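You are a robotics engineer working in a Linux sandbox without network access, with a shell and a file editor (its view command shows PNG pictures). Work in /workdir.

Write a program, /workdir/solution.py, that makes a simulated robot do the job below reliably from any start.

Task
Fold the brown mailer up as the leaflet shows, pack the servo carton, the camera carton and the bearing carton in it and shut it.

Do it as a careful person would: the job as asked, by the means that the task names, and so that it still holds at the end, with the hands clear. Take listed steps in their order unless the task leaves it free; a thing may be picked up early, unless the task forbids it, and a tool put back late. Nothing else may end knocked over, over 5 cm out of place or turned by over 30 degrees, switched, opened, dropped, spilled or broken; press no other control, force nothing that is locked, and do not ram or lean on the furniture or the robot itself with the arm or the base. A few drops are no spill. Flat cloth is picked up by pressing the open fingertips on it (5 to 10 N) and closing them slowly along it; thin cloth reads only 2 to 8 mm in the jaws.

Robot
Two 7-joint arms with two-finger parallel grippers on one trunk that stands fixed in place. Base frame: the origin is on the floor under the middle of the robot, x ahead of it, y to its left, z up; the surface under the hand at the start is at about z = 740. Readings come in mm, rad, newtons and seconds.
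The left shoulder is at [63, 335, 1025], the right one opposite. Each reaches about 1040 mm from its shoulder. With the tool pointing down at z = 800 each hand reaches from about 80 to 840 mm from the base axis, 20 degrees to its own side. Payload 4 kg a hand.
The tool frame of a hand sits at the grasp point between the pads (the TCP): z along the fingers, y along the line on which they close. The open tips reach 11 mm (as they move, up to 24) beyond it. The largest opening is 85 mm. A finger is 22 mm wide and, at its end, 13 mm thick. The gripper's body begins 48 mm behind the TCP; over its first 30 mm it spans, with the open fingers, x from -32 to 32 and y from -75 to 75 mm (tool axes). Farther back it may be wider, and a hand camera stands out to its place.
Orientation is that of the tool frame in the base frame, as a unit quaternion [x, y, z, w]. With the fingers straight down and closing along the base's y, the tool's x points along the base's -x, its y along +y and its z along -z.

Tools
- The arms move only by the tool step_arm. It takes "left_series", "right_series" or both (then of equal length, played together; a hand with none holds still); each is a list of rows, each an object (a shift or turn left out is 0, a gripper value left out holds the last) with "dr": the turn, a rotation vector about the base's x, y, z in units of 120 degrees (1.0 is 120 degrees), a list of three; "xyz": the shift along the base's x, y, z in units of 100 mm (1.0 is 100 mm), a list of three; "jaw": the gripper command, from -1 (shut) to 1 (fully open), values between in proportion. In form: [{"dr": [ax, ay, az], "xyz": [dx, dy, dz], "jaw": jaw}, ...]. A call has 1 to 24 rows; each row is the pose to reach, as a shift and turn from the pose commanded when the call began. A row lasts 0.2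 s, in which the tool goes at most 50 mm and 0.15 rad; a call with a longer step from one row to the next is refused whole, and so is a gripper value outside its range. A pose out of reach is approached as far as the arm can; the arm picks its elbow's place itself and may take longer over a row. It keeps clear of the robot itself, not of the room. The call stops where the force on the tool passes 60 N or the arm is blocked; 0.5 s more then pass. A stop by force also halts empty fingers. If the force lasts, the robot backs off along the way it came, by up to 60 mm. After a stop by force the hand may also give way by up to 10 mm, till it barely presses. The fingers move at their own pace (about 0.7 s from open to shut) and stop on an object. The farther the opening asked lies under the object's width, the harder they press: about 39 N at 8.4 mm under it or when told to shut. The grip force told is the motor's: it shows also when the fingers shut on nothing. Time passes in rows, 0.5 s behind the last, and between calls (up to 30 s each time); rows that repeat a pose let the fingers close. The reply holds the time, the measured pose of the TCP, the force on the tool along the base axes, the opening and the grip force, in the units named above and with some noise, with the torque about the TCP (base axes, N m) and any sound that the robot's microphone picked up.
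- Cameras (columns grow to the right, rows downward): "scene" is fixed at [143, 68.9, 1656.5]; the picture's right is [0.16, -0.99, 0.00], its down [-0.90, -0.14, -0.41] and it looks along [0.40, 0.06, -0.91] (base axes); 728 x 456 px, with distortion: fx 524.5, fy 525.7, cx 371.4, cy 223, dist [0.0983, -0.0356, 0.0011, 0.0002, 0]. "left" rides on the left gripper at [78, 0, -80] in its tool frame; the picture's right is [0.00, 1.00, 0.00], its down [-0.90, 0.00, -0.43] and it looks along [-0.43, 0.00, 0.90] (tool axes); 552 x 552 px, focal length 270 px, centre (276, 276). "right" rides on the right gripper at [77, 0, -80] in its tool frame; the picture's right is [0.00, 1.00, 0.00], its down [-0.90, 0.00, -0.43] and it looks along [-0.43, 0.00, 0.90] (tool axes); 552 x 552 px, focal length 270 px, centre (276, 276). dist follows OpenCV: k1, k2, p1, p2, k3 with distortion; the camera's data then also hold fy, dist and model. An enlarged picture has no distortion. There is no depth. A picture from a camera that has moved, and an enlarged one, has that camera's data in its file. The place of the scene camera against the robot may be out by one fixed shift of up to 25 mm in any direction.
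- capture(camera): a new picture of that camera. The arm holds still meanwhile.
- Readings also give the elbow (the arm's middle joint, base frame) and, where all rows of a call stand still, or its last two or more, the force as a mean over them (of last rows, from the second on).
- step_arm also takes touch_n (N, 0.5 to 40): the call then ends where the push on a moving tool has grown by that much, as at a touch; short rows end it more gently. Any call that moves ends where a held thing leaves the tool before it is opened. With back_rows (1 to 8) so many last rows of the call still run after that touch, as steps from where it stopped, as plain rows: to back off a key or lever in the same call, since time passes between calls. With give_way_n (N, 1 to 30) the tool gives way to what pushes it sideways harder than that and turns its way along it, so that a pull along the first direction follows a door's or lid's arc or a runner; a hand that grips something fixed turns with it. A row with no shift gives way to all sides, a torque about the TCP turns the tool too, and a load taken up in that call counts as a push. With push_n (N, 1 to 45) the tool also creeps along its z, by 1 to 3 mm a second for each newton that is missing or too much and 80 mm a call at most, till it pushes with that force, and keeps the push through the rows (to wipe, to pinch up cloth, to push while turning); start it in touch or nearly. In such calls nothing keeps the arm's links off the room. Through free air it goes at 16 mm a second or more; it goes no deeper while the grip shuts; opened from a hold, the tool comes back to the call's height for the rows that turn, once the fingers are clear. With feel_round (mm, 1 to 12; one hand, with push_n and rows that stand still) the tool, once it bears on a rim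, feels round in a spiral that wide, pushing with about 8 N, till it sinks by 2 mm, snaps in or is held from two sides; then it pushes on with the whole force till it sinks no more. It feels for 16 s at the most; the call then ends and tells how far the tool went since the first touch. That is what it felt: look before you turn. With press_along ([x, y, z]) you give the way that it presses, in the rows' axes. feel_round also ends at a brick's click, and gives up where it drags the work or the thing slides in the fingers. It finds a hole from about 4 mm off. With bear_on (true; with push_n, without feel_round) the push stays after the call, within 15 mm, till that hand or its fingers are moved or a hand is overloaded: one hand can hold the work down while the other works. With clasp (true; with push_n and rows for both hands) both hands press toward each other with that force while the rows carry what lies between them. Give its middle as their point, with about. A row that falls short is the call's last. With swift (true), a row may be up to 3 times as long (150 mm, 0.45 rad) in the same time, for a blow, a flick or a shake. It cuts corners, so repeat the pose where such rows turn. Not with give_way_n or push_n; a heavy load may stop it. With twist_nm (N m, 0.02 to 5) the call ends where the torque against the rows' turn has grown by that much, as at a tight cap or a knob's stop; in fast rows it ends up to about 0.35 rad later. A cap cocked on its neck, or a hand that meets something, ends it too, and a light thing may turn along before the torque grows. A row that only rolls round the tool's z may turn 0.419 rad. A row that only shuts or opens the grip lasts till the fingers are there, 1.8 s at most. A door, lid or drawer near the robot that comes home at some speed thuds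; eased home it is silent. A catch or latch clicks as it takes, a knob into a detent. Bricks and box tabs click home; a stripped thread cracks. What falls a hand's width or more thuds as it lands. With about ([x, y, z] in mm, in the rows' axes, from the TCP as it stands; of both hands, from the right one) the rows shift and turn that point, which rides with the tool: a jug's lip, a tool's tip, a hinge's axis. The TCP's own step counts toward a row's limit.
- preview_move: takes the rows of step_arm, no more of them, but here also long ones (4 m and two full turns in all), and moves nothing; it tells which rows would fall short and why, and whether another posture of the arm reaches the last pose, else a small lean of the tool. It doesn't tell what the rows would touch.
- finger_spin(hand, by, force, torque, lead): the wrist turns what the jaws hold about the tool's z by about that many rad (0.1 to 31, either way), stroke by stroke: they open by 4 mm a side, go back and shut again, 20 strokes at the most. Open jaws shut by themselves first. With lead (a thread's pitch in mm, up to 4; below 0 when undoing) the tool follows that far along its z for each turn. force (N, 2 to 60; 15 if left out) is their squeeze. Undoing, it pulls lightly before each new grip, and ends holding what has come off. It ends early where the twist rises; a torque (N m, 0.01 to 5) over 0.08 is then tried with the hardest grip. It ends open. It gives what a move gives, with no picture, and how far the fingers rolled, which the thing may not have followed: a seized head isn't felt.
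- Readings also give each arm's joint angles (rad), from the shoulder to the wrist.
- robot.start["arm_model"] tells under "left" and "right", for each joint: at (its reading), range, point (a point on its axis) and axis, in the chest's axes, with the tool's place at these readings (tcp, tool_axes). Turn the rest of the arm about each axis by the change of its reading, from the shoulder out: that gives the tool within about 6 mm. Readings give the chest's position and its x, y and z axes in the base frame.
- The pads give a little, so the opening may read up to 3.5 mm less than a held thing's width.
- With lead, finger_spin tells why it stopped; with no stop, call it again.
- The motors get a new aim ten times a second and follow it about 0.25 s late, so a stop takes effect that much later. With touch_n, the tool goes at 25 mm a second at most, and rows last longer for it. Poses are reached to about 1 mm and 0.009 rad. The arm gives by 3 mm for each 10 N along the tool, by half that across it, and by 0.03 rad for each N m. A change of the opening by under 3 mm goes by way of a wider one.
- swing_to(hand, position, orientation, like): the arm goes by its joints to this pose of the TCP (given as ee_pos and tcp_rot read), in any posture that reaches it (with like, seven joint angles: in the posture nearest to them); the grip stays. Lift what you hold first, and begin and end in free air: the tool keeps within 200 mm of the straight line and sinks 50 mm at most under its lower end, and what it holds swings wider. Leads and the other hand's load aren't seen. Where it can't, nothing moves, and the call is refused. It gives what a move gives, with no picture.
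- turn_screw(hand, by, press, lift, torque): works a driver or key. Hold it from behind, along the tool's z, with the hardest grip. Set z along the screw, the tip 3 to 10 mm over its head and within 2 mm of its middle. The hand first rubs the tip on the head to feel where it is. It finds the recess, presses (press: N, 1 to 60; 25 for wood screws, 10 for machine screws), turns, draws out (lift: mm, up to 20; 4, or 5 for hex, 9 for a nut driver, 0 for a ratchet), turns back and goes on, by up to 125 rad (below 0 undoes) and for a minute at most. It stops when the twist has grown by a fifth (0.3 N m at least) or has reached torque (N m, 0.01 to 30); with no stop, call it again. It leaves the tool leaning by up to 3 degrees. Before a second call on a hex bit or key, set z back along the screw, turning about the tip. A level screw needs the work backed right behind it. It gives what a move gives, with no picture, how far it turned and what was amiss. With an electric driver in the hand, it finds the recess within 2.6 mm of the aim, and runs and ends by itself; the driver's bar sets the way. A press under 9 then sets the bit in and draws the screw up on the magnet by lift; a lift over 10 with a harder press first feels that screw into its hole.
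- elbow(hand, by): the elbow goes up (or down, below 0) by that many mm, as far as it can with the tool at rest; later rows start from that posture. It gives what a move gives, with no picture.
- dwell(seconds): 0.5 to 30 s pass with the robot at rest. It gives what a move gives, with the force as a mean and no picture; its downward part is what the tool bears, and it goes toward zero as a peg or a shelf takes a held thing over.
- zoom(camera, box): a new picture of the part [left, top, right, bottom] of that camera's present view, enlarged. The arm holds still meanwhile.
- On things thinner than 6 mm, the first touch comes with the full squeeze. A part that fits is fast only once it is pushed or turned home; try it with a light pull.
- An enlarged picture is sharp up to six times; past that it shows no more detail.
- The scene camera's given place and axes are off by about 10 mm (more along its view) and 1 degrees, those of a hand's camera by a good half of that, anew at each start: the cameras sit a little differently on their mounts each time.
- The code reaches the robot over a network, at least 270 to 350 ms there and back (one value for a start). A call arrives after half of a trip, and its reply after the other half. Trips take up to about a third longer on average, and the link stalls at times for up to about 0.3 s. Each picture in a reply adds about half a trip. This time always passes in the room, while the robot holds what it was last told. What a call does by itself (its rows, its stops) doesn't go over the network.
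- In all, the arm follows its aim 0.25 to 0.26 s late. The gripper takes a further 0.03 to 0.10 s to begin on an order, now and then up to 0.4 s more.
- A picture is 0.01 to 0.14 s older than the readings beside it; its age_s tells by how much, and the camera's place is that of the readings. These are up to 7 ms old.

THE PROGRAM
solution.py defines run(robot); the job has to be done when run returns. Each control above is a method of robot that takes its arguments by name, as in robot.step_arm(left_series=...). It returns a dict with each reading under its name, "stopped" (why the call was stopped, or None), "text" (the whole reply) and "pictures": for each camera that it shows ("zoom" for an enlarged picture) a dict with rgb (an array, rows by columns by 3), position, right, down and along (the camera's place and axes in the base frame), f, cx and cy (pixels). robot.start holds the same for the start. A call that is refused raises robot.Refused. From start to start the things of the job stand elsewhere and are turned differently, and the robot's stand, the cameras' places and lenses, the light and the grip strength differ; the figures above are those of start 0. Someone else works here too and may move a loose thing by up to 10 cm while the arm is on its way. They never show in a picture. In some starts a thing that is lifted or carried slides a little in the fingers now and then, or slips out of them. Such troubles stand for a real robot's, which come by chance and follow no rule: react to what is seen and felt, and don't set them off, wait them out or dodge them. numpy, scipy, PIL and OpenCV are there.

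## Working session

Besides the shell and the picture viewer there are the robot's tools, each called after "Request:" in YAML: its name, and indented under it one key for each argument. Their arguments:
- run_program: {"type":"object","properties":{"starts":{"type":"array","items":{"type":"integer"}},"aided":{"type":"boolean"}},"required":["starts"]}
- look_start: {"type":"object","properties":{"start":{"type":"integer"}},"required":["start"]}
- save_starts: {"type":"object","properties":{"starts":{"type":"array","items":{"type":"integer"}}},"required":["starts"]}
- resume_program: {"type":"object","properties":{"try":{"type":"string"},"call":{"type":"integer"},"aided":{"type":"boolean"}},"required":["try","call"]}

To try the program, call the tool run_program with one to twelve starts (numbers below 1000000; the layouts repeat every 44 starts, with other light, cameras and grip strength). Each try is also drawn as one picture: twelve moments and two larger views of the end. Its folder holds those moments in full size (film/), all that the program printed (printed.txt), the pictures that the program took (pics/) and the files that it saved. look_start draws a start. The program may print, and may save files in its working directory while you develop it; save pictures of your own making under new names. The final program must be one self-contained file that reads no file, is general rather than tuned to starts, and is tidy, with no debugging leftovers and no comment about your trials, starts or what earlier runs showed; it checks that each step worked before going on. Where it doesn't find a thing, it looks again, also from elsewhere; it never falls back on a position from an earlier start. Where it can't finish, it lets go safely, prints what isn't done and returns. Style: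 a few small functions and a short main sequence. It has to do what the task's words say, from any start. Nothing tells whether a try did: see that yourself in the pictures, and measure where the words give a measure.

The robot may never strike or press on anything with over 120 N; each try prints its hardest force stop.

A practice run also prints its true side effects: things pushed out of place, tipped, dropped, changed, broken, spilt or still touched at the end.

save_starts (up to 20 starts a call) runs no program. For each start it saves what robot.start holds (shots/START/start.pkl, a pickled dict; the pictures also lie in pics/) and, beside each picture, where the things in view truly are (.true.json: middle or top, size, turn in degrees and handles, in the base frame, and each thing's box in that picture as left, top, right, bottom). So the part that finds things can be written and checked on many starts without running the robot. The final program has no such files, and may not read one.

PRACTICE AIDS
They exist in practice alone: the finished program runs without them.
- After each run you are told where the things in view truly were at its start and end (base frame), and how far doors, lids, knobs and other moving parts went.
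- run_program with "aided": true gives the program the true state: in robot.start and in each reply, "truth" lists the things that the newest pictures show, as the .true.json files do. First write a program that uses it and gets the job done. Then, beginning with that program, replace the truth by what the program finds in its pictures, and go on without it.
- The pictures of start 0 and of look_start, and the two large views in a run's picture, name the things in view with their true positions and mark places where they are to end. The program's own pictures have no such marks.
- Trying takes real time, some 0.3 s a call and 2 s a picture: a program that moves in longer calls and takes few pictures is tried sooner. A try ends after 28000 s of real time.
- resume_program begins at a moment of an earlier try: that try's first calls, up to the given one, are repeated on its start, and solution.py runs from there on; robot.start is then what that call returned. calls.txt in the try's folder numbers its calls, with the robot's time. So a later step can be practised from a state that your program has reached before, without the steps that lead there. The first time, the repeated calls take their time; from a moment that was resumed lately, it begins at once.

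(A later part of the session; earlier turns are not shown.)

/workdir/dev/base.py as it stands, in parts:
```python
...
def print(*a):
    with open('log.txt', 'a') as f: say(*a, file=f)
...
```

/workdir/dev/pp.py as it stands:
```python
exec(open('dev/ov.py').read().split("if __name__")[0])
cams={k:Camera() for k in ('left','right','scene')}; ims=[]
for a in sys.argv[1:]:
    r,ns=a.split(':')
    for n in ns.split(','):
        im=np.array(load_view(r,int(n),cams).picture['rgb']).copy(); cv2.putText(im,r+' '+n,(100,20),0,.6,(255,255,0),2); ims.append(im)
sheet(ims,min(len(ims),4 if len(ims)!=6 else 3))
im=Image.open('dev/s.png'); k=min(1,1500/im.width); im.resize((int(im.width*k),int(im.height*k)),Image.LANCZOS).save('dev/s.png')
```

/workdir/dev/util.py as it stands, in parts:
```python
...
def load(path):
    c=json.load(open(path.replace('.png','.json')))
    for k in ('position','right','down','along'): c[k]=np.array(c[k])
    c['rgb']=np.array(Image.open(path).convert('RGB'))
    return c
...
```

```bash
cd /workdir; W=220 dev/lg 060_start15 | sed -n 1,200p | grep -v '^#[0-9]* *  carton' | tail -70
```

```text
== 060_start15
#0 STEP 0 survey t=0 18:11:45
#30   fit 7 m 1.00 d 1.4 [544.1 147.   65.4] err [-0.9  2.  -0.6] 
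#30 places [430. 140.   5.] [465. 145.  12.] [ -0.7   5.4 -11.1   0.4   0.5   0.3  -0.1   1.   -0.3] [  0.9  -4.8 -12.2   0.2  -0.5   0.2  -0.3  -0.9   1.6] [-0.2 -3.9 12.7 -0.9  0.6  0.1  0.4 -0.6  0.1]
#30 STEP 1 make_room t=78 18:12:33
#64 STEP 2 raise_front t=131 18:13:04
#67   fit 1 m 0.92 d 0.2 [544.8 147.3  65.4] err [-0.2  2.3 -0.6] 
#72   fit 1 m 0.98 d 0.2 [543.8 147.3  65.4] err [-1.2  2.3 -0.6] 
#81   fit 1 m 1.21 d 0.4 [545.8 149.7  66.6] err [-1.2  1.7 -0.4] 
#81   fit 1 m 1.21 d 0.4 [545.8 149.7  66.6] err [-1.2  1.7 -0.4] 
#81  confirm front 26 | Fr 26/26
#82 held-stop
#86   fit 1 m 0.65 d 0.4 [545.8 148.5  66.4] err [-0.2  1.5 -0.6] 
#92   fit 1 m 1.16 d 0.3 [546.  149.3  66.5] err [-1.   2.3 -0.5] 
#101   fit 1 m 0.58 d 0.4 [546.  150.8  67. ] err [-2.   1.8  0. ] 
#101   fit 1 m 1.16 d 0.3 [546.1 150.8  67.1] err [-1.9  1.8  0.1] 
#101  confirm front 56 | Fr 55/56
#101 FAILED the front crease stands at 56 degrees [  0 179   1] F[-4  2 25] [-73 -46 119] F[-1  0  0] [-26.  69. -77. 125.  79.  67. 109.] [  17.   80. -100.   52.   88.  104.  175.]
#105 held-stop
#111   fit 1 m 0.64 d 0.4 [547.2 149.8  67. ] err [-0.8  0.8  0. ] 
#116   fit 1 m 0.93 d 0.4 [546.9 150.4  67.1] err [-1.1  1.4  0.1] 
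#125   fit 1 m 1.17 d 0.4 [548.6 151.1  67.5] err [0.6 2.1 0.5] 
#125   fit 1 m 1.17 d 0.4 [548.6 151.1  67.5] err [0.6 2.1 0.5] 
#125  confirm front 86 | Fr 89/86 LFE 0/-4 RFE 0/-4
#128 held-stop
#130 STEP 3 make_room t=298 18:15:27
#132 STEP 4 move_on t=300 18:15:28
#136   fit 1 m 0.37 d 1.0 [547.4 151.8  66.8] err [-0.6  2.8 -0.2] 
#138   fit 3 m 0.86 d 0.2 [547.4 150.4  67.2] err [-0.6  1.4  0.2] 
#145   fit 1 m 0.10 d 2.8 [423.8 136.9   4.5] err [-124.2  -12.1  -62.5] 
#147   fit 3 m 0.07 d 1.3 [435.2 112.    9.6] err [-112.8  -37.   -57.4] 
#147 FAILED the mailer is not seen [-31 334 280] F[0 0 0] [-53 -36 111] F[0 1 1] [ -76.   54. -112.  102.   49.  101.  143.] [ 21.  61. -73.  81.  58.  80.   1.]
#153 STEP 5 raise_back left t=333 18:15:48
#155   fit 1 m 0.05 d 3.3 [430.7 145.6   6.7] err [-117.3   -3.4  -60.3] 
#157   fit 3 m 0.08 d 1.1 [436.  106.5   9. ] err [-112.   -42.5  -58. ] 
#157 FAILED the mailer is not seen [-31 334 280] F[ 0  0 -1] [  4 -11  90] F[-1 -2  0] [ -76.   54. -113.  102.   49.  100.  143.] [ 23.  73. -83.  68.  72.  90.  95.]
#165   fit 1 m 0.05 d 2.9 [429.1 146.2   6.7] err [-118.9   -2.8  -60.3] 
#167   fit 3 m 0.08 d 1.3 [435.8 106.8   9. ] err [-112.2  -42.2  -58. ] 
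#167 FAILED the mailer is not seen [-31 334 279] F[ 1 -1  0] [  5 -10  91] F[0 1 0] [ -76.   54. -112.  102.   49.  100.  143.] [ 23.  73. -83.  67.  72.  90.  96.]
#175   fit 1 m 0.05 d 2.7 [431.3 146.5   5.9] err [-116.7   -2.5  -61.1] 
#177   fit 3 m 0.14 d 0.5 [503.3 247.  -22.6] err [-44.7  98.  -89.6] 
#177 FAILED the mailer is not seen [-31 334 280] F[ 0 -1  0] [  5 -10  89] F[0 0 0] [ -76.   54. -112.  101.   49.  101.  144.] [ 23.  73. -83.  67.  72.  90.  96.]
#178 angles Fr 50/65 LFE 0/-9 RFE 0/-6
#178 END t=366 18:16:10
18:29
```

```bash
cd /workdir; W=250 dev/lg 060_start43 'FAILED|STOP|confirm|HEARD|STEP|places'
```

```text
== 060_start43
#0 STEP 0 survey t=0 18:11:16
#29 places [435. 190.  15.] [490. 195.   8.] [-0.2 -1.7  1.3  0.5 -0.4 -0.3  1.2 -0.2  0.3] [ 1.5  0.1 -4.5  0.   0.7  0.1 -0.9  0.2  0.4] [ -0.8   6.2 -17.9   0.6   0.    0.3  -1.   -0.3   0.2]
#29 STEP 1 make_room t=87 18:12:11
#94 STEP 2 raise_front t=182 18:13:09
#110 STOP stopped in row 3 (right hand): the force on the tool passed its limit at 60 N (the readings are from [-117   32   -4] F[0 0 1] [ 39 -16   2] F[1 0 5]
#119  confirm front 24 | Fr 24/24
#139  confirm front 86 | Fr 87/86
#144 STEP 3 make_room t=300 18:14:52
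#146 STEP 4 move_on t=301 18:14:54
#159 STEP 5 raise_back left t=321 18:15:09
#173 STOP stopped in row 3 (right hand): the force on the tool passed its limit at 60 N (the readings are from [272  16   0] F[ 0 -1  1] [ 4 -7  2] F[0 0 4]
#178  confirm tuck 13 | Fr 86/85 Tu 11/13 LFE -1/-8 RFE -1/-8
#178 FAILED the tuck crease stands at 13 degrees [295   6  27] F[1 1 0] [10 -7 -2] F[-3 -3 22] [-16.  78. -74.  51.  71.  86. 131.] [ 31.  82. -78.  58.  77.  84. 109.]
#203  confirm tuck 31 | Fr 86/85 Tu 29/31 LFE -1/-8 RFE -1/-8
#225  confirm back 80 | Fr 86/87 Ba 80/80 Li 10/9
#230 STEP 6 move_on t=476 18:17:24
#242 STEP 7 fold_ear left back t=494 18:17:37
#259  confirm left back ear 88 | Fr 87/87 Ba 74/75 Li 8/7 LBE 90/88
#259 STEP 8 fold_ear left front t=532 18:18:05
#269  confirm left front ear 88 | Fr 79/79 Ba 74/74 Li 8/7 LFE 87/88 LBE 90/88
#269 STEP 9 fold_ear right back t=556 18:18:26
#289  confirm right back ear 88 | Fr 79/79 Ba 71/71 Li 8/8 LFE 87/91 LBE 90/87 RBE 88/88
#289 STEP 10 fold_ear right front t=599 18:18:58
#300  confirm right front ear 88 | Fr 79/78 Ba 71/72 Li 8/7 LFE 87/92 LBE 90/88 RFE 89/88 RBE 88/88
#300 STEP 11 square_walls right t=624 18:19:22
#312  confirm back 80 | Fr 87/80 Ba 80/80 Li 7/6 LFE 87/88 LBE 90/88 RFE 89/88 RBE 88/88 RW 6/5
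#312 STEP 12 raise_side right t=644 18:19:42
#323  confirm right inner 30 | Fr 87/86 Ba 80/82 Li 7/7 LFE 87/88 LBE 90/88 RFE 89/88 RBE 88/88 RI 28/30
#335  confirm right outer 43 | Fr 87/80 Ba 80/80 Li 7/6 LFE 87/88 LBE 90/88 RFE 89/88 RBE 88/88 RW 6/6 RI 25/26
#335 STEP 13 raise_side left t=686 18:20:26
#354  confirm left inner 23 | Fr 87/86 Ba 79/82 Li 7/7 LFE 87/88 LBE 90/88 LO 6/-0 LI 21/23 RFE 89/88 RBE 88/88 RO 43/42
#367  confirm left outer 42 | Fr 87/80 Ba 79/80 Li 7/6 LFE 87/88 LBE 90/88 LO 43/42 LI 26/21 RFE 89/88 RBE 88/88 RO 43/42
#367 STEP 14 lock_side left t=745 18:21:19
#401  confirm left outer 53 | Fr 86/80 Ba 80/82 Li 7/4 LFE 87/90 LBE 89/90 LO 52/53 LI 71/95 RFE 89/88 RBE 87/88 RO 43/42
#401 FAILED the left outer crease stands at 53 degrees [-22 220 140] F[0 1 0] [ -3 -13   2] F[-1 -3 32] [-66.  59. -91. 106.  53.  75. 135.] [ 17.  85. -85.  66.  79.  72. 106.]
#450  confirm left outer 51 | Fr 87/80 Ba 80/82 Li 7/5 LFE 87/90 LBE 90/90 LO 50/51 LI 72/95 RFE 89/88 RBE 87/88 RO 42/42
#450 FAILED the left outer crease stands at 51 degrees [-21 219 140] F[0 0 1] [ -3 -10   2] F[-4 -6 35] [-66.  60. -91. 106.  54.  76. 135.] [ 17.  84. -84.  65.  78.  72. 106.]
#501  confirm left outer 50 | Fr 87/80 Ba 80/82 Li 7/5 LFE 87/90 LBE 90/90 LO 49/50 LI 72/95 RFE 89/88 RBE 87/88 RO 42/42
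#501 FAILED the left outer crease stands at 50 degrees [-21 218 140] F[1 1 0] [ -2 -11   2] F[-3 -4 36] [-67.  59. -91. 106.  53.  75. 135.] [ 17.  84. -83.  65.  77.  71. 107.]
#549  confirm left outer 51 | Fr 87/81 Ba 80/82 Li 7/4 LFE 87/90 LBE 90/90 LO 50/51 LI 72/95 RFE 89/88 RBE 87/88 RO 42/42
#549 FAILED the left outer crease stands at 51 degrees [-20 218 140] F[-1  0  0] [ -2 -10   2] F[-2 -5 34] [-67.  59. -91. 106.  53.  75. 134.] [ 18.  83. -82.  65.  76.  70. 108.]
18:29
```

```bash
cd /workdir; dev/J 060_start15 90 147; python3 dev/pp.py 060_15:100,101,124,125,136,137,138,145,146,147
```

```text
#90 | [0 180 2] F[-4 3 22] | [-140 -26 60] F[0 0 0] 
#91 | [0 180 2] F[-4 2 23] | [-127 -45 60] F[-1 -1 -1] 
#93 | [-1 180 2] F[-4 2 22] | [-127 -45 17] F[0 -1 -1] 
#94 | [-1 179 2] F[-3 2 22] | [-60 -46 47] F[0 -3 1] 
#95 | [-1 179 2] F[-3 2 23] | [-57 -47 43] F[-1 -1 2] 
#96 | dwell | [-1 179 2] F[-3 2 22] | [-57 -47 43] F[-1 -2 1] 
#97 | [-1 179 2] F[-2 2 22] | [-119 -46 62] F[-1 -1 0] 
#98 | [0 179 1] F[-3 2 24] | [-119 -46 106] F[1 0 -1] 
#99 | [-1 179 1] F[-4 2 25] | [-71 -46 119] F[-1 0 0] 
#102 | [0 179 1] F[-4 2 25] | [-73 -46 120] F[0 0 0] 
#103 | [0 179 2] F[-3 4 23] | [-75 -48 127] F[0 0 0] 
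#104 | [0 178 1] F[-2 3 24] | [-300 64 280] F[1 -1 0] 
#105 | [-1 179 28] F[0 0 0] | [-299 64 280] F[0 0 0] 
#106 | [-1 178 28] F[0 0 0] | [-299 64 280] F[0 0 0] 
#107 | [0 179 79] F[0 1 1] | [-299 64 280] F[-1 0 0] 
#108 | [-1 179 109] F[0 0 0] | [-299 64 280] F[0 0 -1] 
#109 | [224 286 281] F[0 0 0] | [-299 64 280] F[0 0 0] 
#110 | [1 181 43] F[-1 0 1] | [-299 64 280] F[0 0 -1] 
#112 | [0 179 11] F[0 0 0] | [-299 65 280] F[0 0 0] 
#113 | [0 179 3] F[-1 -1 2] | [-299 65 280] F[0 0 0] 
#114 | [-1 179 2] F[-3 2 21] | [-299 65 280] F[0 0 0] 
#115 | [-1 179 2] F[-3 2 24] | [-127 -43 60] F[1 0 0] 
#117 | [-2 179 2] F[-4 1 23] | [-127 -46 18] F[0 -1 0] 
#118 | [-1 179 2] F[-4 1 24] | [-68 -47 46] F[-1 0 0] 
#119 | [-1 179 2] F[-4 3 23] | [-67 -48 45] F[0 -2 0] 
#120 | dwell | [-1 179 2] F[-4 2 24] | [-67 -47 45] F[0 -1 0] 
#121 | [-2 178 2] F[-4 1 23] | [-65 -48 44] F[-1 0 0] 
#122 | [-2 178 2] F[-3 2 24] | [-66 -49 57] F[0 -2 0] 
#123 | [-2 178 2] F[-3 1 24] | [-65 -49 65] F[0 -2 0] 
#126 | [-1 180 2] F[-3 2 24] | [-67 -47 76] F[0 0 0] 
#127 | [-1 180 2] F[-4 2 25] | [-301 71 280] F[0 0 0] 
#128 | [-1 179 27] F[-1 0 0] | [-301 71 280] F[0 0 1] 
#129 | [-2 181 110] F[0 0 0] | [-301 71 280] F[1 -1 0] 
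#130 | [228 286 280] F[0 0 1] | [-301 71 280] F[0 0 -1] 
#131 | [228 286 280] F[0 0 0] | [-300 69 280] F[0 1 1] 
#133 | [226 287 280] F[1 0 0] | [-300 69 280] F[0 0 0] 
#134 | [226 287 280] F[2 0 0] | [-300 69 280] F[0 0 0] 
#135 | [226 287 280] F[0 0 0] | [-53 -35 99] F[1 0 0] 
#139 | [226 287 280] F[0 1 -1] | [-54 -36 42] F[0 1 -1] 
#140 | [226 287 280] F[0 0 0] | [-54 -36 43] F[0 0 0] 
#141 | [226 287 280] F[0 1 0] | [-54 -35 52] F[0 -1 0] 
#142 | [226 287 280] F[0 0 0] | [-111 134 42] F[0 0 1] 
#143 | [226 287 280] F[0 0 0] | [-111 134 42] F[0 0 0] 
#144 | [226 287 280] F[0 0 0] | [-111 135 111] F[0 1 1] 
```

View /workdir/dev/s.png

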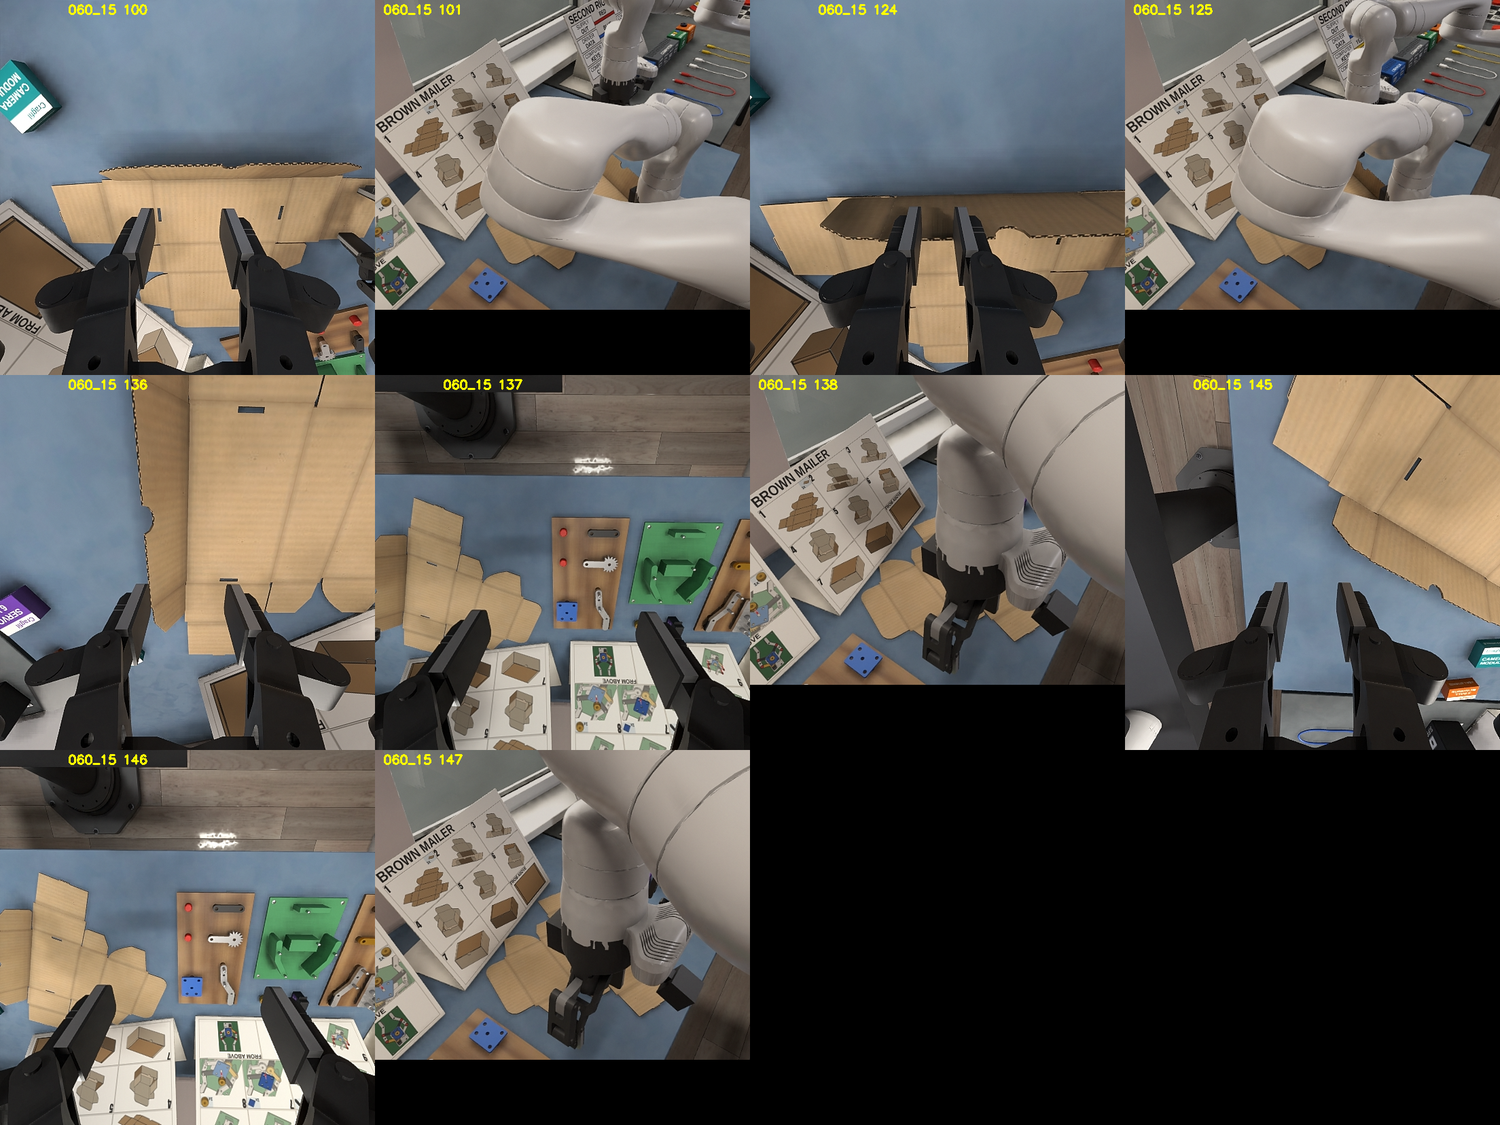

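```bash
cd /workdir; dev/J 060_start15 64 128 j; python3 - <<'E'
import pickle
f=open('/workdir/runs/060_start15/trace.pk','rb')
while True:
    try: r=pickle.load(f)
    except EOFError: break
    if r[0] in (94,95,99,118,119): print(r[0], r[1], r[3].get('stopped'), len(r[2].get('right_series',[])))
E
sed -n 90,100p runs/060_start15/calls.txt; cat dev/sim.py | head -80
```

```text
#65 | swing | [221 291 281] F[0 -1 0] [-81 45 -104 102 43 92 -127] e303 | [-296 54 280] F[0 0 1] [-13 48 -101 94 48 95 93] e284
#66 | [31 20 91] F[-1 -1 0] [-19 64 -76 90 63 78 -130] e191 | [-296 54 280] F[-1 0 0] [-13 48 -101 94 48 95 93] e284
#68 | [29 21 9] F[-1 0 0] [-18 70 -71 94 70 70 -134] e146 | [-297 55 280] F[0 0 0] [-13 48 -101 94 48 95 93] e284
#69 | [29 20 3] F[0 0 2] [-18 71 -70 94 71 70 -134] e143 | [-297 55 280] F[0 0 1] [-13 48 -101 94 48 95 93] e284
#70 | [29 19 2] F[-2 3 21] [-18 70 -69 93 70 70 -134] e148 | [-297 55 280] F[0 0 0] [-13 48 -101 94 48 95 93] e284
#71 | [29 19 2] F[-2 3 23] [-18 70 -69 93 70 70 -134] e148 | [-131 -29 90] F[0 -1 0] [7 76 -90 72 76 95 166] e109
#73 | [29 18 2] F[-1 4 24] [-18 70 -69 93 70 70 -134] e148 | [-129 -30 6] F[1 0 0] [6 83 -86 76 82 88 163] e59
#74 | [29 18 2] F[-2 3 24] [-18 70 -69 93 70 70 -134] e148 | [-131 -30 -1] F[0 0 0] [6 83 -86 76 82 88 163] e54
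#75 | [29 18 2] F[-2 3 23] [-17 70 -69 93 70 70 -134] e148 | [-130 -31 -2] F[0 0 3] [6 83 -85 76 82 87 163] e54
#76 | [29 18 2] F[-1 3 23] [-18 70 -69 93 70 70 -134] e148 | [-123 -31 -2] F[-5 -8 8] [8 83 -85 74 82 88 164] e57
#77 | [30 18 2] F[-1 4 23] [-18 70 -69 93 70 70 -134] e148 | [-121 -32 -2] F[-7 -14 9] [8 83 -85 72 81 88 165] e57
#78 | [32 18 2] F[-1 4 24] [-18 70 -69 93 70 70 -134] e146 | [-91 -33 50] F[0 -7 6] [12 80 -87 64 80 93 169] e82
#79 | [32 18 2] F[0 5 23] [-18 70 -69 93 70 70 -134] e146 | [-138 -30 31] F[-1 -1 0] [6 81 -88 77 80 90 163] e75
#82 | [27 19 24] F[0 -1 0] [-18 68 -71 94 69 71 -133] e160 | [-141 -26 31] F[0 0 0] [6 81 -88 77 80 90 163] e76
#83 | [27 19 46] F[1 0 0] [-19 66 -72 93 66 72 -132] e177 | [-141 -26 31] F[0 0 0] [6 81 -88 77 80 90 163] e76
#84 | swing | [27 19 45] F[0 0 0] [-20 70 -77 93 70 76 113] e153 | [-141 -26 31] F[1 1 -1] [6 81 -88 77 80 90 163] e76
#85 | [-1 180 46] F[0 -1 0] [-28 65 -83 124 72 71 112] e184 | [-141 -26 31] F[0 -1 -1] [6 81 -88 77 80 90 163] e76
#87 | [-1 180 9] F[0 1 0] [-27 68 -78 125 78 68 110] e161 | [-140 -26 31] F[1 0 0] [6 81 -88 77 80 90 163] e76
#88 | [1 180 3] F[0 0 2] [-27 69 -77 125 79 68 110] e158 | [-140 -26 31] F[-1 1 1] [6 81 -88 77 80 90 163] e76
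#89 | [0 180 2] F[-3 2 21] [-26 69 -77 125 79 68 109] e162 | [-140 -26 31] F[0 0 0] [6 81 -88 77 80 90 163] e76
#90 | [0 180 2] F[-4 3 22] [-26 69 -77 125 79 68 109] e162 | [-140 -26 60] F[0 0 0] [6 78 -89 76 78 92 164] e96
#91 | [0 180 2] F[-4 2 23] [-26 69 -77 125 79 68 109] e162 | [-127 -45 60] F[-1 -1 -1] [7 79 -89 71 79 93 169] e90
#93 | [-1 180 2] F[-4 2 22] [-26 69 -77 125 79 68 109] e162 | [-127 -45 17] F[0 -1 -1] [6 82 -87 72 82 89 168] e63
#94 | [-1 179 2] F[-3 2 22] [-26 69 -77 125 79 67 109] e158 | [-60 -46 47] F[0 -3 1] [17 85 -97 53 90 98 175] e43
#95 | [-1 179 2] F[-3 2 23] [-26 69 -77 125 79 67 109] e158 | [-57 -47 43] F[-1 -1 2] [18 85 -96 52 90 98 175] e44
#96 | dwell | [-1 179 2] F[-3 2 22] [-26 69 -77 125 79 67 109] e159 | [-57 -47 43] F[-1 -2 1] [18 85 -96 52 90 98 175] e44
#97 | [-1 179 2] F[-2 2 22] [-26 69 -77 125 79 67 109] e159 | [-119 -46 62] F[-1 -1 0] [8 83 -98 68 87 100 168] e54
#98 | [0 179 1] F[-3 2 24] [-26 69 -77 125 79 67 109] e158 | [-119 -46 106] F[1 0 -1] [9 80 -100 66 85 103 170] e81
#99 | [-1 179 1] F[-4 2 25] [-26 69 -77 125 79 67 109] e158 | [-71 -46 119] F[-1 0 0] [17 80 -100 52 88 104 175] e79
#102 | [0 179 1] F[-4 2 25] [-26 69 -77 125 79 67 109] e158 | [-73 -46 120] F[0 0 0] [17 81 -103 52 90 106 175] e72
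#103 | [0 179 2] F[-3 4 23] [-26 69 -77 125 79 67 109] e158 | [-75 -48 127] F[0 0 0] [17 80 -103 51 90 106 175] e81
#104 | [0 178 1] F[-2 3 24] [-26 69 -76 125 79 67 109] e158 | [-300 64 280] F[1 -1 0] [-13 49 -102 94 48 96 92] e277
#105 | [-1 179 28] F[0 0 0] [-28 65 -80 125 75 68 111] e183 | [-299 64 280] F[0 0 0] [-13 49 -102 94 48 96 92] e276
#106 | [-1 178 28] F[0 0 0] [-27 66 -79 125 76 67 111] e179 | [-299 64 280] F[0 0 0] [-13 49 -102 94 48 96 92] e279
#107 | [0 179 79] F[0 1 1] [-30 60 -85 123 67 71 116] e216 | [-299 64 280] F[-1 0 0] [-13 49 -102 94 48 96 92] e279
#108 | [-1 179 109] F[0 0 0] [-32 58 -89 121 62 74 118] e226 | [-299 64 280] F[0 0 -1] [-13 49 -102 94 48 96 92] e279
#109 | [224 286 281] F[0 0 0] [-76 53 -112 102 49 100 144] e258 | [-299 64 280] F[0 0 0] [-13 49 -102 94 48 96 92] e279
#110 | [1 181 43] F[-1 0 1] [-29 64 -82 124 72 70 112] e189 | [-299 64 280] F[0 0 -1] [-13 49 -102 94 48 96 92] e279
#112 | [0 179 11] F[0 0 0] [-27 68 -78 125 78 68 110] e162 | [-299 65 280] F[0 0 0] [-13 49 -102 94 48 96 92] e275
#113 | [0 179 3] F[-1 -1 2] [-26 69 -77 125 79 68 109] e158 | [-299 65 280] F[0 0 0] [-13 49 -102 94 48 96 92] e275
#114 | [-1 179 2] F[-3 2 21] [-26 69 -77 125 80 67 108] e159 | [-299 65 280] F[0 0 0] [-13 49 -102 94 48 96 92] e275
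#115 | [-1 179 2] F[-3 2 24] [-26 69 -77 125 80 67 109] e159 | [-127 -43 60] F[1 0 0] [7 79 -89 70 79 93 170] e87
#117 | [-2 179 2] F[-4 1 23] [-26 69 -77 125 80 67 109] e159 | [-127 -46 18] F[0 -1 0] [7 83 -88 72 82 90 169] e61
#118 | [-1 179 2] F[-4 1 24] [-26 69 -77 125 80 67 109] e159 | [-68 -47 46] F[-1 0 0] [16 85 -96 55 89 98 175] e45
#119 | [-1 179 2] F[-4 3 23] [-26 69 -77 125 80 67 108] e159 | [-67 -48 45] F[0 -2 0] [16 85 -96 55 89 98 175] e45
#120 | dwell | [-1 179 2] F[-4 2 24] [-26 69 -77 125 80 67 108] e159 | [-67 -47 45] F[0 -1 0] [16 85 -96 55 89 98 175] e45
#121 | [-2 178 2] F[-4 1 23] [-26 69 -77 125 80 67 108] e159 | [-65 -48 44] F[-1 0 0] [17 85 -96 54 89 98 175] e44
#122 | [-2 178 2] F[-3 2 24] [-26 69 -77 125 80 67 108] e159 | [-66 -49 57] F[0 -2 0] [17 85 -99 53 91 100 175] e43
#123 | [-2 178 2] F[-3 1 24] [-26 69 -77 125 80 67 108] e159 | [-65 -49 65] F[0 -2 0] [17 84 -99 53 91 100 175] e49
#126 | [-1 180 2] F[-3 2 24] [-26 69 -77 125 80 67 108] e159 | [-67 -47 76] F[0 0 0] [17 83 -98 52 90 101 175] e54
#127 | [-1 180 2] F[-4 2 25] [-26 69 -77 125 80 67 108] e159 | [-301 71 280] F[0 0 0] [-12 51 -104 95 50 98 89] e264
#128 | [-1 179 27] F[-1 0 0] [-27 65 -80 125 75 68 111] e181 | [-301 71 280] F[0 0 1] [-12 51 -104 95 50 98 90] e266
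94 step_arm None 22
95 step_arm None 3
99 step_arm None 4
118 step_arm None 22
119 step_arm None 4
90 202.9 s step_arm
91 204.3 s step_arm
92 204.6 s capture
93 206.4 s step_arm
94 210.1 s step_arm
95 211.4 s step_arm
96 227.3 s dwell
97 229.6 s step_arm
98 230.9 s step_arm
99 232.4 s step_arm
100 232.8 s capture
"""Kinematic dry run of the program on all layouts: joint margins and arm-to-arm distance per step."""
import sys,glob,os,pickle,json,multiprocessing as mp
os.environ['OMP_NUM_THREADS']='1'; os.environ['OPENBLAS_NUM_THREADS']='1'
sys.path.insert(0,'/workdir/dev'); os.chdir('/workdir')
import kin
exec(''.join(open(f).read() for f in sorted(glob.glob('dev/src/*.py'))))
cv2.setNumThreads(1)
ARMS={n:kin.Arm(n) for n in SIDE}
def spheres(name,q):
    x,T,P,A=ARMS[name].fk(q); z=T[:,2]; out=[]
    for a,b,r,n in ((P[1],P[3],65,8),(P[3],P[5],58,7),(P[5],x-z*167,50,4),(x-z*167,x-z*75,42,3)):
        out+=[np.r_[a+(b-a)*u,r] for u in np.linspace(0,1,n)]
    out+=[np.r_[x+T@v,r] for v,r in (((75,0,-90),25),((0,0,-25),20),((0,0,10),13))]
    return np.array(out)
def apart(ql,qr):
    a,b=spheres('left',ql),spheres('right',qr); d=np.linalg.norm(a[:,None,:3]-b[None,:,:3],axis=2)-a[:,None,3]-b[None,:,3]
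    return d[:22,:22].min(),d.min()
def solve(arm,x,T,like):
    best=None
    for d7 in (0,):
        q=np.array(like,float); q[6]=np.clip(q[6]+d7,-3,3); q=arm.line(q,x,T,n=8); q=(q+np.pi)%(2*np.pi)-np.pi
        for _ in range(8):
            J=arm.jac(q)[2]; N=np.eye(7)-np.linalg.pinv(J)@J; q=arm.step(q+.5*N@(like-q),x,T,it=2)
        c=np.linalg.norm(q-like)+10*(abs(q)>arm.rng[:,1]).any()+np.linalg.norm(arm.fk(q)[0]-x)
        if best is None or c<best[0]: best=c,q
    return best[1]
class Fake:
    class Refused(Exception): pass
    def __init__(s,start):
        s.q={n:np.array(start[n+'_joint angles']) for n in SIDE}; s.gap={n:85 for n in SIDE}; s.rec={}; s.key='start'; s.t=0; s.trace=[]
        s.start=dict(start)|s.reply()
    def reply(s):
        r={'stopped':None,'text':'click','clock':s.t}
        for n in SIDE:
            x,T,P,_=ARMS[n].fk(s.q[n]); r|={n+'_ee_pos':list(x),n+'_tcp_rot':list(Rotation.from_matrix(T).as_quat()),n+'_wrist_force':[0,0,0],n+'_opening':s.gap[n]+(10 if getattr(s,'rig',None) and getattr(s.rig,n).taken_at is not None else 0),n+'_joint angles':list(s.q[n]),n+'_elbow':list(P[3])}
        return r
    def note(s,n,short):
        q=np.degrees(s.q[n]); m=np.minimum(q-np.degrees(ARMS[n].rng[:,0]),np.degrees(ARMS[n].rng[:,1])-q); P=ARMS[n].fk(s.q[n])[2]
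        vals={'j%d'%(i+1):m[i] for i in range(7)}|{'sing':q[5],'elbow':P[3][2]-740,'short':-short}
        vals['arms'],vals['hands']=apart(s.q['left'],s.q['right'])
        r=s.rec.setdefault(s.key,{})
        for k,v in vals.items():
            k=k if k in('arms','hands') else n[0].upper()+k; r[k]=min(r.get(k,1e9),v)
        s.trace.append((s.key,n,q.round().astype(int),round(vals['arms'])))
    def step_arm(s,left_series=None,right_series=None,**o):
        for n,series in (('left',left_series),('right',right_series)):
            if not series: continue
            arm=ARMS[n]; x0,T0,_,_=arm.fk(s.q[n])
            for row in series:
                x=x0+100*np.array(row.get('xyz',(0,0,0))); T=kin.rod(np.radians(120)*np.array(row.get('dr',(0,0,0))))@T0; q=s.q[n]
                for sub in (1,):
                    q=arm.line(q,x,T,n=1 if abs(q[5])>.6 else 3,it=2)
                    over=np.maximum(q-(arm.rng[:,1]-.35),0)+np.minimum(q-(arm.rng[:,0]+.35),0); over[3]=0
                    if over.any():
                        J=arm.jac(q)[2]; q=arm.step(q-.5*(np.eye(7)-np.linalg.pinv(J)@J)@over,x,T,it=2)
                s.q[n]=q; s.note(n,np.linalg.norm(arm.fk(q)[0]-x)); s.t+=.2
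                if 'jaw' in row: s.gap[n]=(row['jaw']+1)*42.5
        s.t+=.9; return s.reply()
    def swing_to(s,hand,position,orientation,like=None):
        q=solve(ARMS[hand],np.array(position),Rotation.from_quat(orientation).as_matrix(),np.array(like)); q0=s.q[hand]
        dev=max(np.linalg.norm(ARMS[hand].fk(q0+u*(q-q0))[0]-(ARMS[hand].fk(q0)[0]*(1-u)+u*np.array(position))) for u in np.linspace(0,1,7))
        r=s.rec.setdefault(s.key,{}); r['swing']=min(r.get('swing',0),-dev); r['like']=min(r.get('like',0),-np.degrees(abs(q-like).max())); s.trace.append((s.key,hand,'SWING',round(dev),np.degrees(q0).round(),np.degrees(q).round(),np.round(position)))
        s.q[hand]=q; s.note(hand,0); s.t+=3; return s.reply()
    def elbow(s,hand,by):
        arm=ARMS[hand]; q=s.q[hand]; x,T,P,_=arm.fk(q); z=P[3][2]+by
        for _ in range(30):
            e=z-arm.fk(q)[2][3][2]
            if abs(e)<3: break
            n=np.linalg.svd(arm.jac(q)[2])[2][-1]; g=(arm.fk(q+1e-3*n)[2][3][2]-arm.fk(q)[2][3][2])/1e-3
            q=arm.step(q+n*np.clip(e/g,-.1,.1),x,T,it=2)
        s.q[hand]=q; s.note(hand,0); s.trace.append((s.key,hand,'ELBOW',round(by),np.degrees(q).round())); s.t+=2; return s.reply()
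    def dwell(s,seconds): s.t+=seconds; return s.reply()
def layouts():
    if not os.path.exists('dev/layouts.pk'):
        from v1 import start
        out=[]
        for n in range(44):
            s,T=start(n); M=T['brown mailer']; cams={k:Camera() for k in s['pictures']}
            views=[View(p,cams[k]) for k,p in s['pictures'].items()]
            m=Mailer(*M['centre'][:2],wrap(M['yaw']+90)); fit(views,m,list(cams.values()),(24,20,14,14,8,8,4,3,3)); learn_casts(views,m)
```

```bash
cd /workdir; dev/J 060_start43 367 401 j | cut -c1-100; W=200 dev/lg 060_start42 'STEP 1[45]|HEARD'; ls runs/060_start43/film
```

```text
#368 | [-21 220 150] F[-1 1 0] [-67 59 -92 106 52 76 136] e224 | [-3 -13 2] F[-3 -6 32] [17 85 -85 6
#369 | [-7 222 150] F[0 -1 -1] [-78 80 -97 97 43 77 154] e84 | [-3 -13 2] F[-2 -6 32] [17 85 -85 66 
#371 | [-8 222 48] F[-1 0 1] [-78 88 -89 100 52 70 157] e16 | [-3 -12 2] F[-3 -6 33] [17 85 -85 66 7
#372 | [-8 97 95] F[0 1 0] [-67 81 -91 109 53 58 138] e74 | [-3 -12 2] F[-4 -6 33] [17 85 -85 66 79 
#373 | [-9 71 53] F[0 0 0] [-57 75 -82 113 61 52 126] e117 | [-2 -12 2] F[-4 -5 33] [17 85 -85 66 79
#374 | [-8 84 28] F[0 0 1] [-33 61 -70 109 66 63 106] e213 | [-2 -12 2] F[-4 -4 32] [17 85 -85 66 79
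#375 | [-8 84 28] F[-1 0 1] [-33 61 -70 109 66 63 106] e212 | [-2 -12 2] F[-3 -4 33] [17 85 -85 66 7
#376 | [-8 85 27] F[-1 3 2] [-33 60 -69 109 66 64 106] e213 | [-2 -12 2] F[-3 -4 33] [17 85 -85 66 7
#377 | elbow | [-8 85 27] F[-1 4 2] [-35 80 -91 109 80 88 98] e82 | [-2 -12 2] F[-3 -4 32] [17 85 -8
#378 | [34 82 25] F[-1 3 4] [-29 79 -78 139 124 93 59] e86 | [-2 -12 2] F[-2 -4 33] [17 85 -85 66 79
#379 | [34 82 17] F[0 3 4] [-29 81 -77 139 126 94 59] e76 | [-2 -12 2] F[-2 -4 33] [17 85 -85 66 79 
#380 | [34 82 15] F[-1 5 7] [-29 81 -77 139 126 93 59] e72 | [-2 -12 2] F[-1 -4 33] [17 85 -85 66 79
#381 | [34 82 15] F[-1 4 12] [-29 81 -77 139 126 93 59] e72 | [-2 -12 2] F[-2 -4 33] [17 85 -85 66 7
#382 | [34 82 14] F[-4 4 19] [-29 81 -77 138 126 93 59] e72 | [-2 -12 2] F[-1 -3 32] [17 85 -85 66 7
#383 | [34 85 14] F[-3 4 20] [-29 81 -77 138 126 93 59] e74 | [-2 -12 2] F[-1 -3 32] [17 85 -85 66 7
#384 | [34 83 13] F[-3 8 18] [-30 81 -77 139 126 92 60] e76 | [-2 -12 2] F[-1 -4 32] [17 85 -85 66 7
#385 | dwell | [34 82 13] F[-2 8 17] [-30 81 -77 139 126 92 60] e76 | [-2 -12 2] F[-1 -4 32] [17 85 
#386 | [34 82 13] F[-2 7 17] [-30 81 -77 138 126 92 60] e77 | [-2 -12 2] F[-1 -4 32] [17 85 -85 66 7
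#387 | [34 83 13] F[-1 5 21] [-30 81 -77 138 126 92 59] e73 | [-2 -12 2] F[-1 -4 32] [17 85 -85 66 7
#388 | [34 83 12] F[-4 6 28] [-30 81 -77 138 126 92 60] e75 | [-1 -12 2] F[-1 -3 32] [17 85 -85 66 7
#389 | [34 84 12] F[-3 4 29] [-29 80 -77 138 126 92 59] e74 | [-1 -12 2] F[-1 -3 32] [17 85 -85 66 7
#390 | [34 82 12] F[-4 9 29] [-30 81 -77 138 126 92 60] e71 | [-1 -12 2] F[-1 -4 32] [17 85 -85 66 7
#391 | dwell | [34 82 12] F[-3 9 29] [-30 81 -77 138 126 92 61] e70 | [-1 -12 2] F[-1 -4 32] [17 85 
#392 | [34 82 12] F[-1 7 29] [-30 81 -77 138 126 92 60] e74 | [-1 -12 2] F[0 -3 32] [17 85 -85 66 79
#393 | [34 84 12] F[-1 4 28] [-29 81 -77 138 126 93 59] e71 | [-1 -12 2] F[-1 -3 32] [17 85 -85 66 7
#394 | [35 82 12] F[-1 9 26] [-30 81 -77 138 126 92 60] e72 | [-1 -12 2] F[-1 -4 32] [17 85 -85 66 7
#395 | dwell | [35 82 12] F[-1 9 27] [-30 81 -77 138 126 92 60] e69 | [-1 -12 2] F[-1 -4 32] [17 85 
#396 | [-8 72 90] F[0 0 0] [-34 74 -97 106 73 92 99] e121 | [-1 -12 2] F[-2 -5 32] [17 85 -85 66 79 
#397 | [-8 73 141] F[0 0 0] [-34 70 -101 102 68 96 101] e149 | [-1 -12 2] F[-1 -4 33] [17 85 -85 66 
#398 | [-18 221 140] F[-1 0 1] [-62 78 -111 106 67 97 122] e91 | [-1 -12 2] F[-1 -5 33] [17 85 -85 6
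#399 | swing | [-20 220 140] F[0 1 0] [-66 59 -91 106 53 75 135] e223 | [-1 -12 2] F[-1 -3 32] [17 8
== 060_start42
#304 STEP 14 lock_side left t=649 18:20:14
#330 HEARD heard: click
#337 STEP 15 lock_side right t=714 18:21:14
#365 HEARD heard: click
18:30
00_0s.png
01_72s.png
02_120s.png
03_191s.png
04_272s.png
05_398s.png
06_511s.png
07_666s.png
08_745s.png
09_902s.png
10_1006s.png
11_1102s.png
```

```bash
cd /workdir; dev/J 060_start42 304 336 | cut -c1-100; dev/J 060_start24 330 375 | cut -c1-100;  W=200 dev/lg 060_start43 '^#3[4-9][0-9]|^#40'; python3 dev/pp.py 060_43:311,312,366,367,370,400,401,419
```

```text
#305 | [-20 220 150] F[1 0 0] | [-2 -14 1] F[-2 -5 34] 
#306 | [-8 223 150] F[0 0 0] | [-2 -14 1] F[-2 -4 32] 
#307 | swing | [-8 222 151] F[-1 0 -1] | [-2 -13 1] F[-2 -5 33] 
#309 | [-8 221 49] F[0 0 0] | [-2 -13 1] F[-1 -3 32] 
#310 | [-8 97 94] F[-1 0 -1] | [-2 -13 1] F[-2 -4 32] 
#311 | elbow | [-7 97 94] F[0 0 1] | [-2 -13 1] F[-2 -5 32] 
#312 | [-8 72 52] F[1 0 1] | [-2 -13 1] F[-2 -4 32] 
#313 | [-8 86 29] F[-1 2 7] | [-2 -13 1] F[-1 -4 33] 
#314 | [-7 87 28] F[-1 4 6] | [-2 -13 1] F[-2 -3 32] 
#315 | [-8 87 28] F[-1 5 4] | [-2 -13 1] F[-2 -3 32] 
#316 | elbow | [-8 87 28] F[-2 5 4] | [-2 -13 1] F[-3 -5 34] 
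#317 | [34 84 24] F[-2 5 5] | [-1 -13 1] F[0 -3 33] 
#318 | [33 84 18] F[0 -1 -1] | [-1 -13 1] F[-1 -3 33] 
#319 | [34 84 18] F[-1 0 -1] | [0 -13 1] F[0 -3 34] 
#320 | [35 84 16] F[-1 2 3] | [0 -13 1] F[1 -4 33] 
#321 | [34 84 15] F[1 2 7] | [0 -13 1] F[0 -2 33] 
#322 | [34 84 14] F[0 3 12] | [0 -13 1] F[0 -2 33] 
#323 | [34 83 13] F[-3 2 18] | [0 -13 1] F[1 -2 33] 
#324 | [34 86 13] F[-3 2 18] | [0 -13 1] F[1 -2 32] 
#325 | [34 84 12] F[-4 7 16] | [0 -13 1] F[0 -2 32] 
#326 | dwell | [34 84 12] F[-3 7 16] | [0 -13 1] F[1 -3 33] 
#327 | [34 84 12] F[-3 6 17] | [0 -13 1] F[0 -3 32] 
#328 | [34 84 12] F[-4 6 23] | [0 -13 1] F[1 -2 33] 
#329 | [34 86 12] F[-3 5 23] | [0 -13 1] F[1 -2 32] 
#330 | [34 84 11] F[-2 7 20] | [0 -13 1] F[0 -3 33] 
#331 | dwell | [34 84 11] F[-2 6 20] | [0 -13 1] F[1 -3 33] 
#332 | [-8 73 90] F[0 0 0] | [0 -13 1] F[0 -3 33] 
#333 | [-8 73 140] F[-1 0 0] | [0 -13 1] F[0 -4 34] 
#334 | [-19 220 141] F[0 0 0] | [0 -13 1] F[1 -3 33] 
#335 | swing | [-20 220 140] F[0 1 0] | [0 -13 1] F[0 -2 33] 
#330 | [-8 72 52] F[-1 0 2] | [-6 -14 2] F[-2 -3 32] 
#331 | [-8 82 27] F[1 -5 0] | [-6 -14 2] F[-1 -3 32] 
#332 | [-8 83 27] F[2 -5 0] | [-6 -14 2] F[-1 -2 32] 
#333 | [-8 83 27] F[2 -2 0] | [-6 -14 2] F[-1 -2 34] 
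#334 | [-8 84 27] F[1 -3 0] | [-6 -14 2] F[-1 -1 33] 
#335 | [-8 84 27] F[2 -3 1] | [-6 -14 2] F[-1 -2 33] 
#336 | elbow | [-8 84 27] F[3 -4 2] | [-6 -14 2] F[-1 -2 33] 
#337 | [32 83 21] F[0 -1 0] | [-6 -14 2] F[-1 -2 33] 
#338 | [34 83 14] F[0 -1 1] | [-6 -14 2] F[-1 -1 33] 
#339 | [34 83 13] F[1 0 6] | [-6 -14 2] F[0 -2 33] 
#340 | [34 82 12] F[0 -2 9] | [-6 -14 2] F[-1 -1 33] 
#341 | [34 82 11] F[1 0 15] | [-6 -14 2] F[0 -1 33] 
#342 | [34 82 11] F[-1 -1 20] | [-6 -13 2] F[0 -1 33] 
#343 | [33 84 11] F[2 -2 20] | [-6 -13 2] F[-1 -1 33] 
#344 | [34 82 10] F[-1 2 17] | [-6 -13 2] F[0 -1 32] 
#345 | dwell | [34 82 10] F[0 2 18] | [-6 -13 2] F[-1 -1 33] 
#346 | [-8 74 90] F[1 0 0] | [-6 -13 2] F[-1 -1 34] 
#347 | [-7 75 139] F[0 0 0] | [-6 -13 2] F[0 -2 32] 
#348 | [-19 220 143] F[-1 0 -1] | [-6 -13 2] F[-1 -2 32] 
#349 | swing | [-20 220 140] F[1 0 0] | [-6 -13 2] F[-1 -2 33] 
#352 | [-20 219 140] F[0 1 0] | [-9 -18 18] F[0 0 1] 
#353 | [-20 219 140] F[0 0 1] | [-10 -17 139] F[0 0 0] 
#354 | [-20 219 140] F[1 -1 1] | [-21 -224 141] F[0 -1 0] 
#355 | [-2 11 132] F[0 0 0] | [-21 -223 141] F[0 0 0] 
#357 | [-2 13 131] F[-1 1 0] | [-18 -221 141] F[-1 -1 0] 
#358 | [-4 17 13] F[0 0 0] | [-18 -221 141] F[0 0 0] 
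#359 | [-5 17 5] F[-1 1 0] | [-18 -221 141] F[0 0 0] 
#360 | [-4 17 1] F[-4 6 24] | [-18 -221 142] F[0 0 0] 
#361 | [-3 17 1] F[-4 7 33] | [-19 -221 149] F[-1 -1 1] 
#362 | [-3 17 1] F[-5 6 32] | [-6 -222 150] F[1 0 0] 
#363 | swing | [-3 17 1] F[-4 5 34] | [-8 -223 150] F[1 1 0] 
#365 | [-4 16 1] F[-3 5 34] | [-9 -220 51] F[0 0 1] 
#366 | [-3 16 0] F[-4 5 33] | [-9 -96 93] F[1 0 0] 
#367 | elbow | [-3 16 0] F[-4 6 32] | [-9 -96 93] F[0 0 0] 
#368 | [-3 15 0] F[-3 6 33] | [-8 -71 53] F[0 0 1] 
#369 | [-3 15 0] F[-3 4 32] | [-7 -84 29] F[3 0 4] 
#370 | [-3 15 0] F[-3 5 33] | [-7 -84 29] F[2 1 2] 
#371 | [-3 15 0] F[-3 4 33] | [-8 -85 28] F[1 0 3] 
#372 | elbow | [-3 15 0] F[-4 4 32] | [-8 -85 28] F[1 0 3] 
#373 | [-3 15 0] F[-4 4 35] | [34 -82 25] F[0 -4 4] 
#374 | [-3 15 0] F[-5 4 35] | [34 -83 17] F[1 -1 -1] 
#375 | [-3 15 0] F[-4 4 34] | [35 -83 19] F[0 -1 -1] 
== 060_start43
#340   fit 1 m 1.22 d 0.3 [491.6 193.6   8.1] err [1.6 0.6 0.1] 
#346   fit 1 m 1.02 d 0.6 [492.4 195.    8. ] err [1.4 1.  0. ] 
#354   fit 1 m 1.06 d 0.7 [492.8 195.4   8.3] err [1.8 0.4 0.3] 
#354   fit 1 m 1.06 d 0.7 [492.8 195.4   8.3] err [1.8 0.4 0.3] 
#354  confirm left inner 23 | Fr 87/86 Ba 79/82 Li 7/7 LFE 87/88 LBE 90/88 LO 6/-0 LI 21/23 RFE 89/88 RBE 88/88 RO 43/42
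#357   fit 1 m 1.88 d 0.4 [492.7 194.9   8.1] err [ 1.7 -0.1  0.1] 
#367   fit 1 m 0.94 d 0.3 [493.9 195.6   8.2] err [ 1.9 -0.4  0.2] 
#367   fit 1 m 0.94 d 0.3 [493.8 195.6   8.2] err [ 1.8 -0.4  0.2] 
#367  confirm left outer 42 | Fr 87/80 Ba 79/80 Li 7/6 LFE 87/88 LBE 90/88 LO 43/42 LI 26/21 RFE 89/88 RBE 88/88 RO 43/42
#367 STEP 14 lock_side left t=745 18:21:19
#370   fit 1 m 0.92 d 0.5 [493.9 195.7   8.3] err [ 1.9 -0.3  0.3] 
#401   fit 1 m 0.72 d 0.4 [494.9 196.9   8. ] err [1.9 0.9 0. ] 
#401   fit 1 m 0.87 d 0.4 [495.  196.4   8. ] err [2.  0.4 0. ] 
#401  confirm left outer 53 | Fr 86/80 Ba 80/82 Li 7/4 LFE 87/90 LBE 89/90 LO 52/53 LI 71/95 RFE 89/88 RBE 87/88 RO 43/42
#401 FAILED the left outer crease stands at 53 degrees [-22 220 140] F[0 1 0] [ -3 -13   2] F[-1 -3 32] [-66.  59. -91. 106.  53.  75. 135.] [ 17.  85. -85.  66.  79.  72. 106.]
18:31Traceback (most recent call last):
  File "/workdir/dev/pp.py", line 6, in <module>
    im=np.array(load_view(r,int(n),cams).picture['rgb']).copy(); cv2.putText(im,r+' '+n,(100,20),0,.6,(255,255,0),2); ims.append(im)
                ~~~~~~~~~^^^^^^^^^^^^^^^
  File "<string>", line 12, in load_view
KeyError: 419
```

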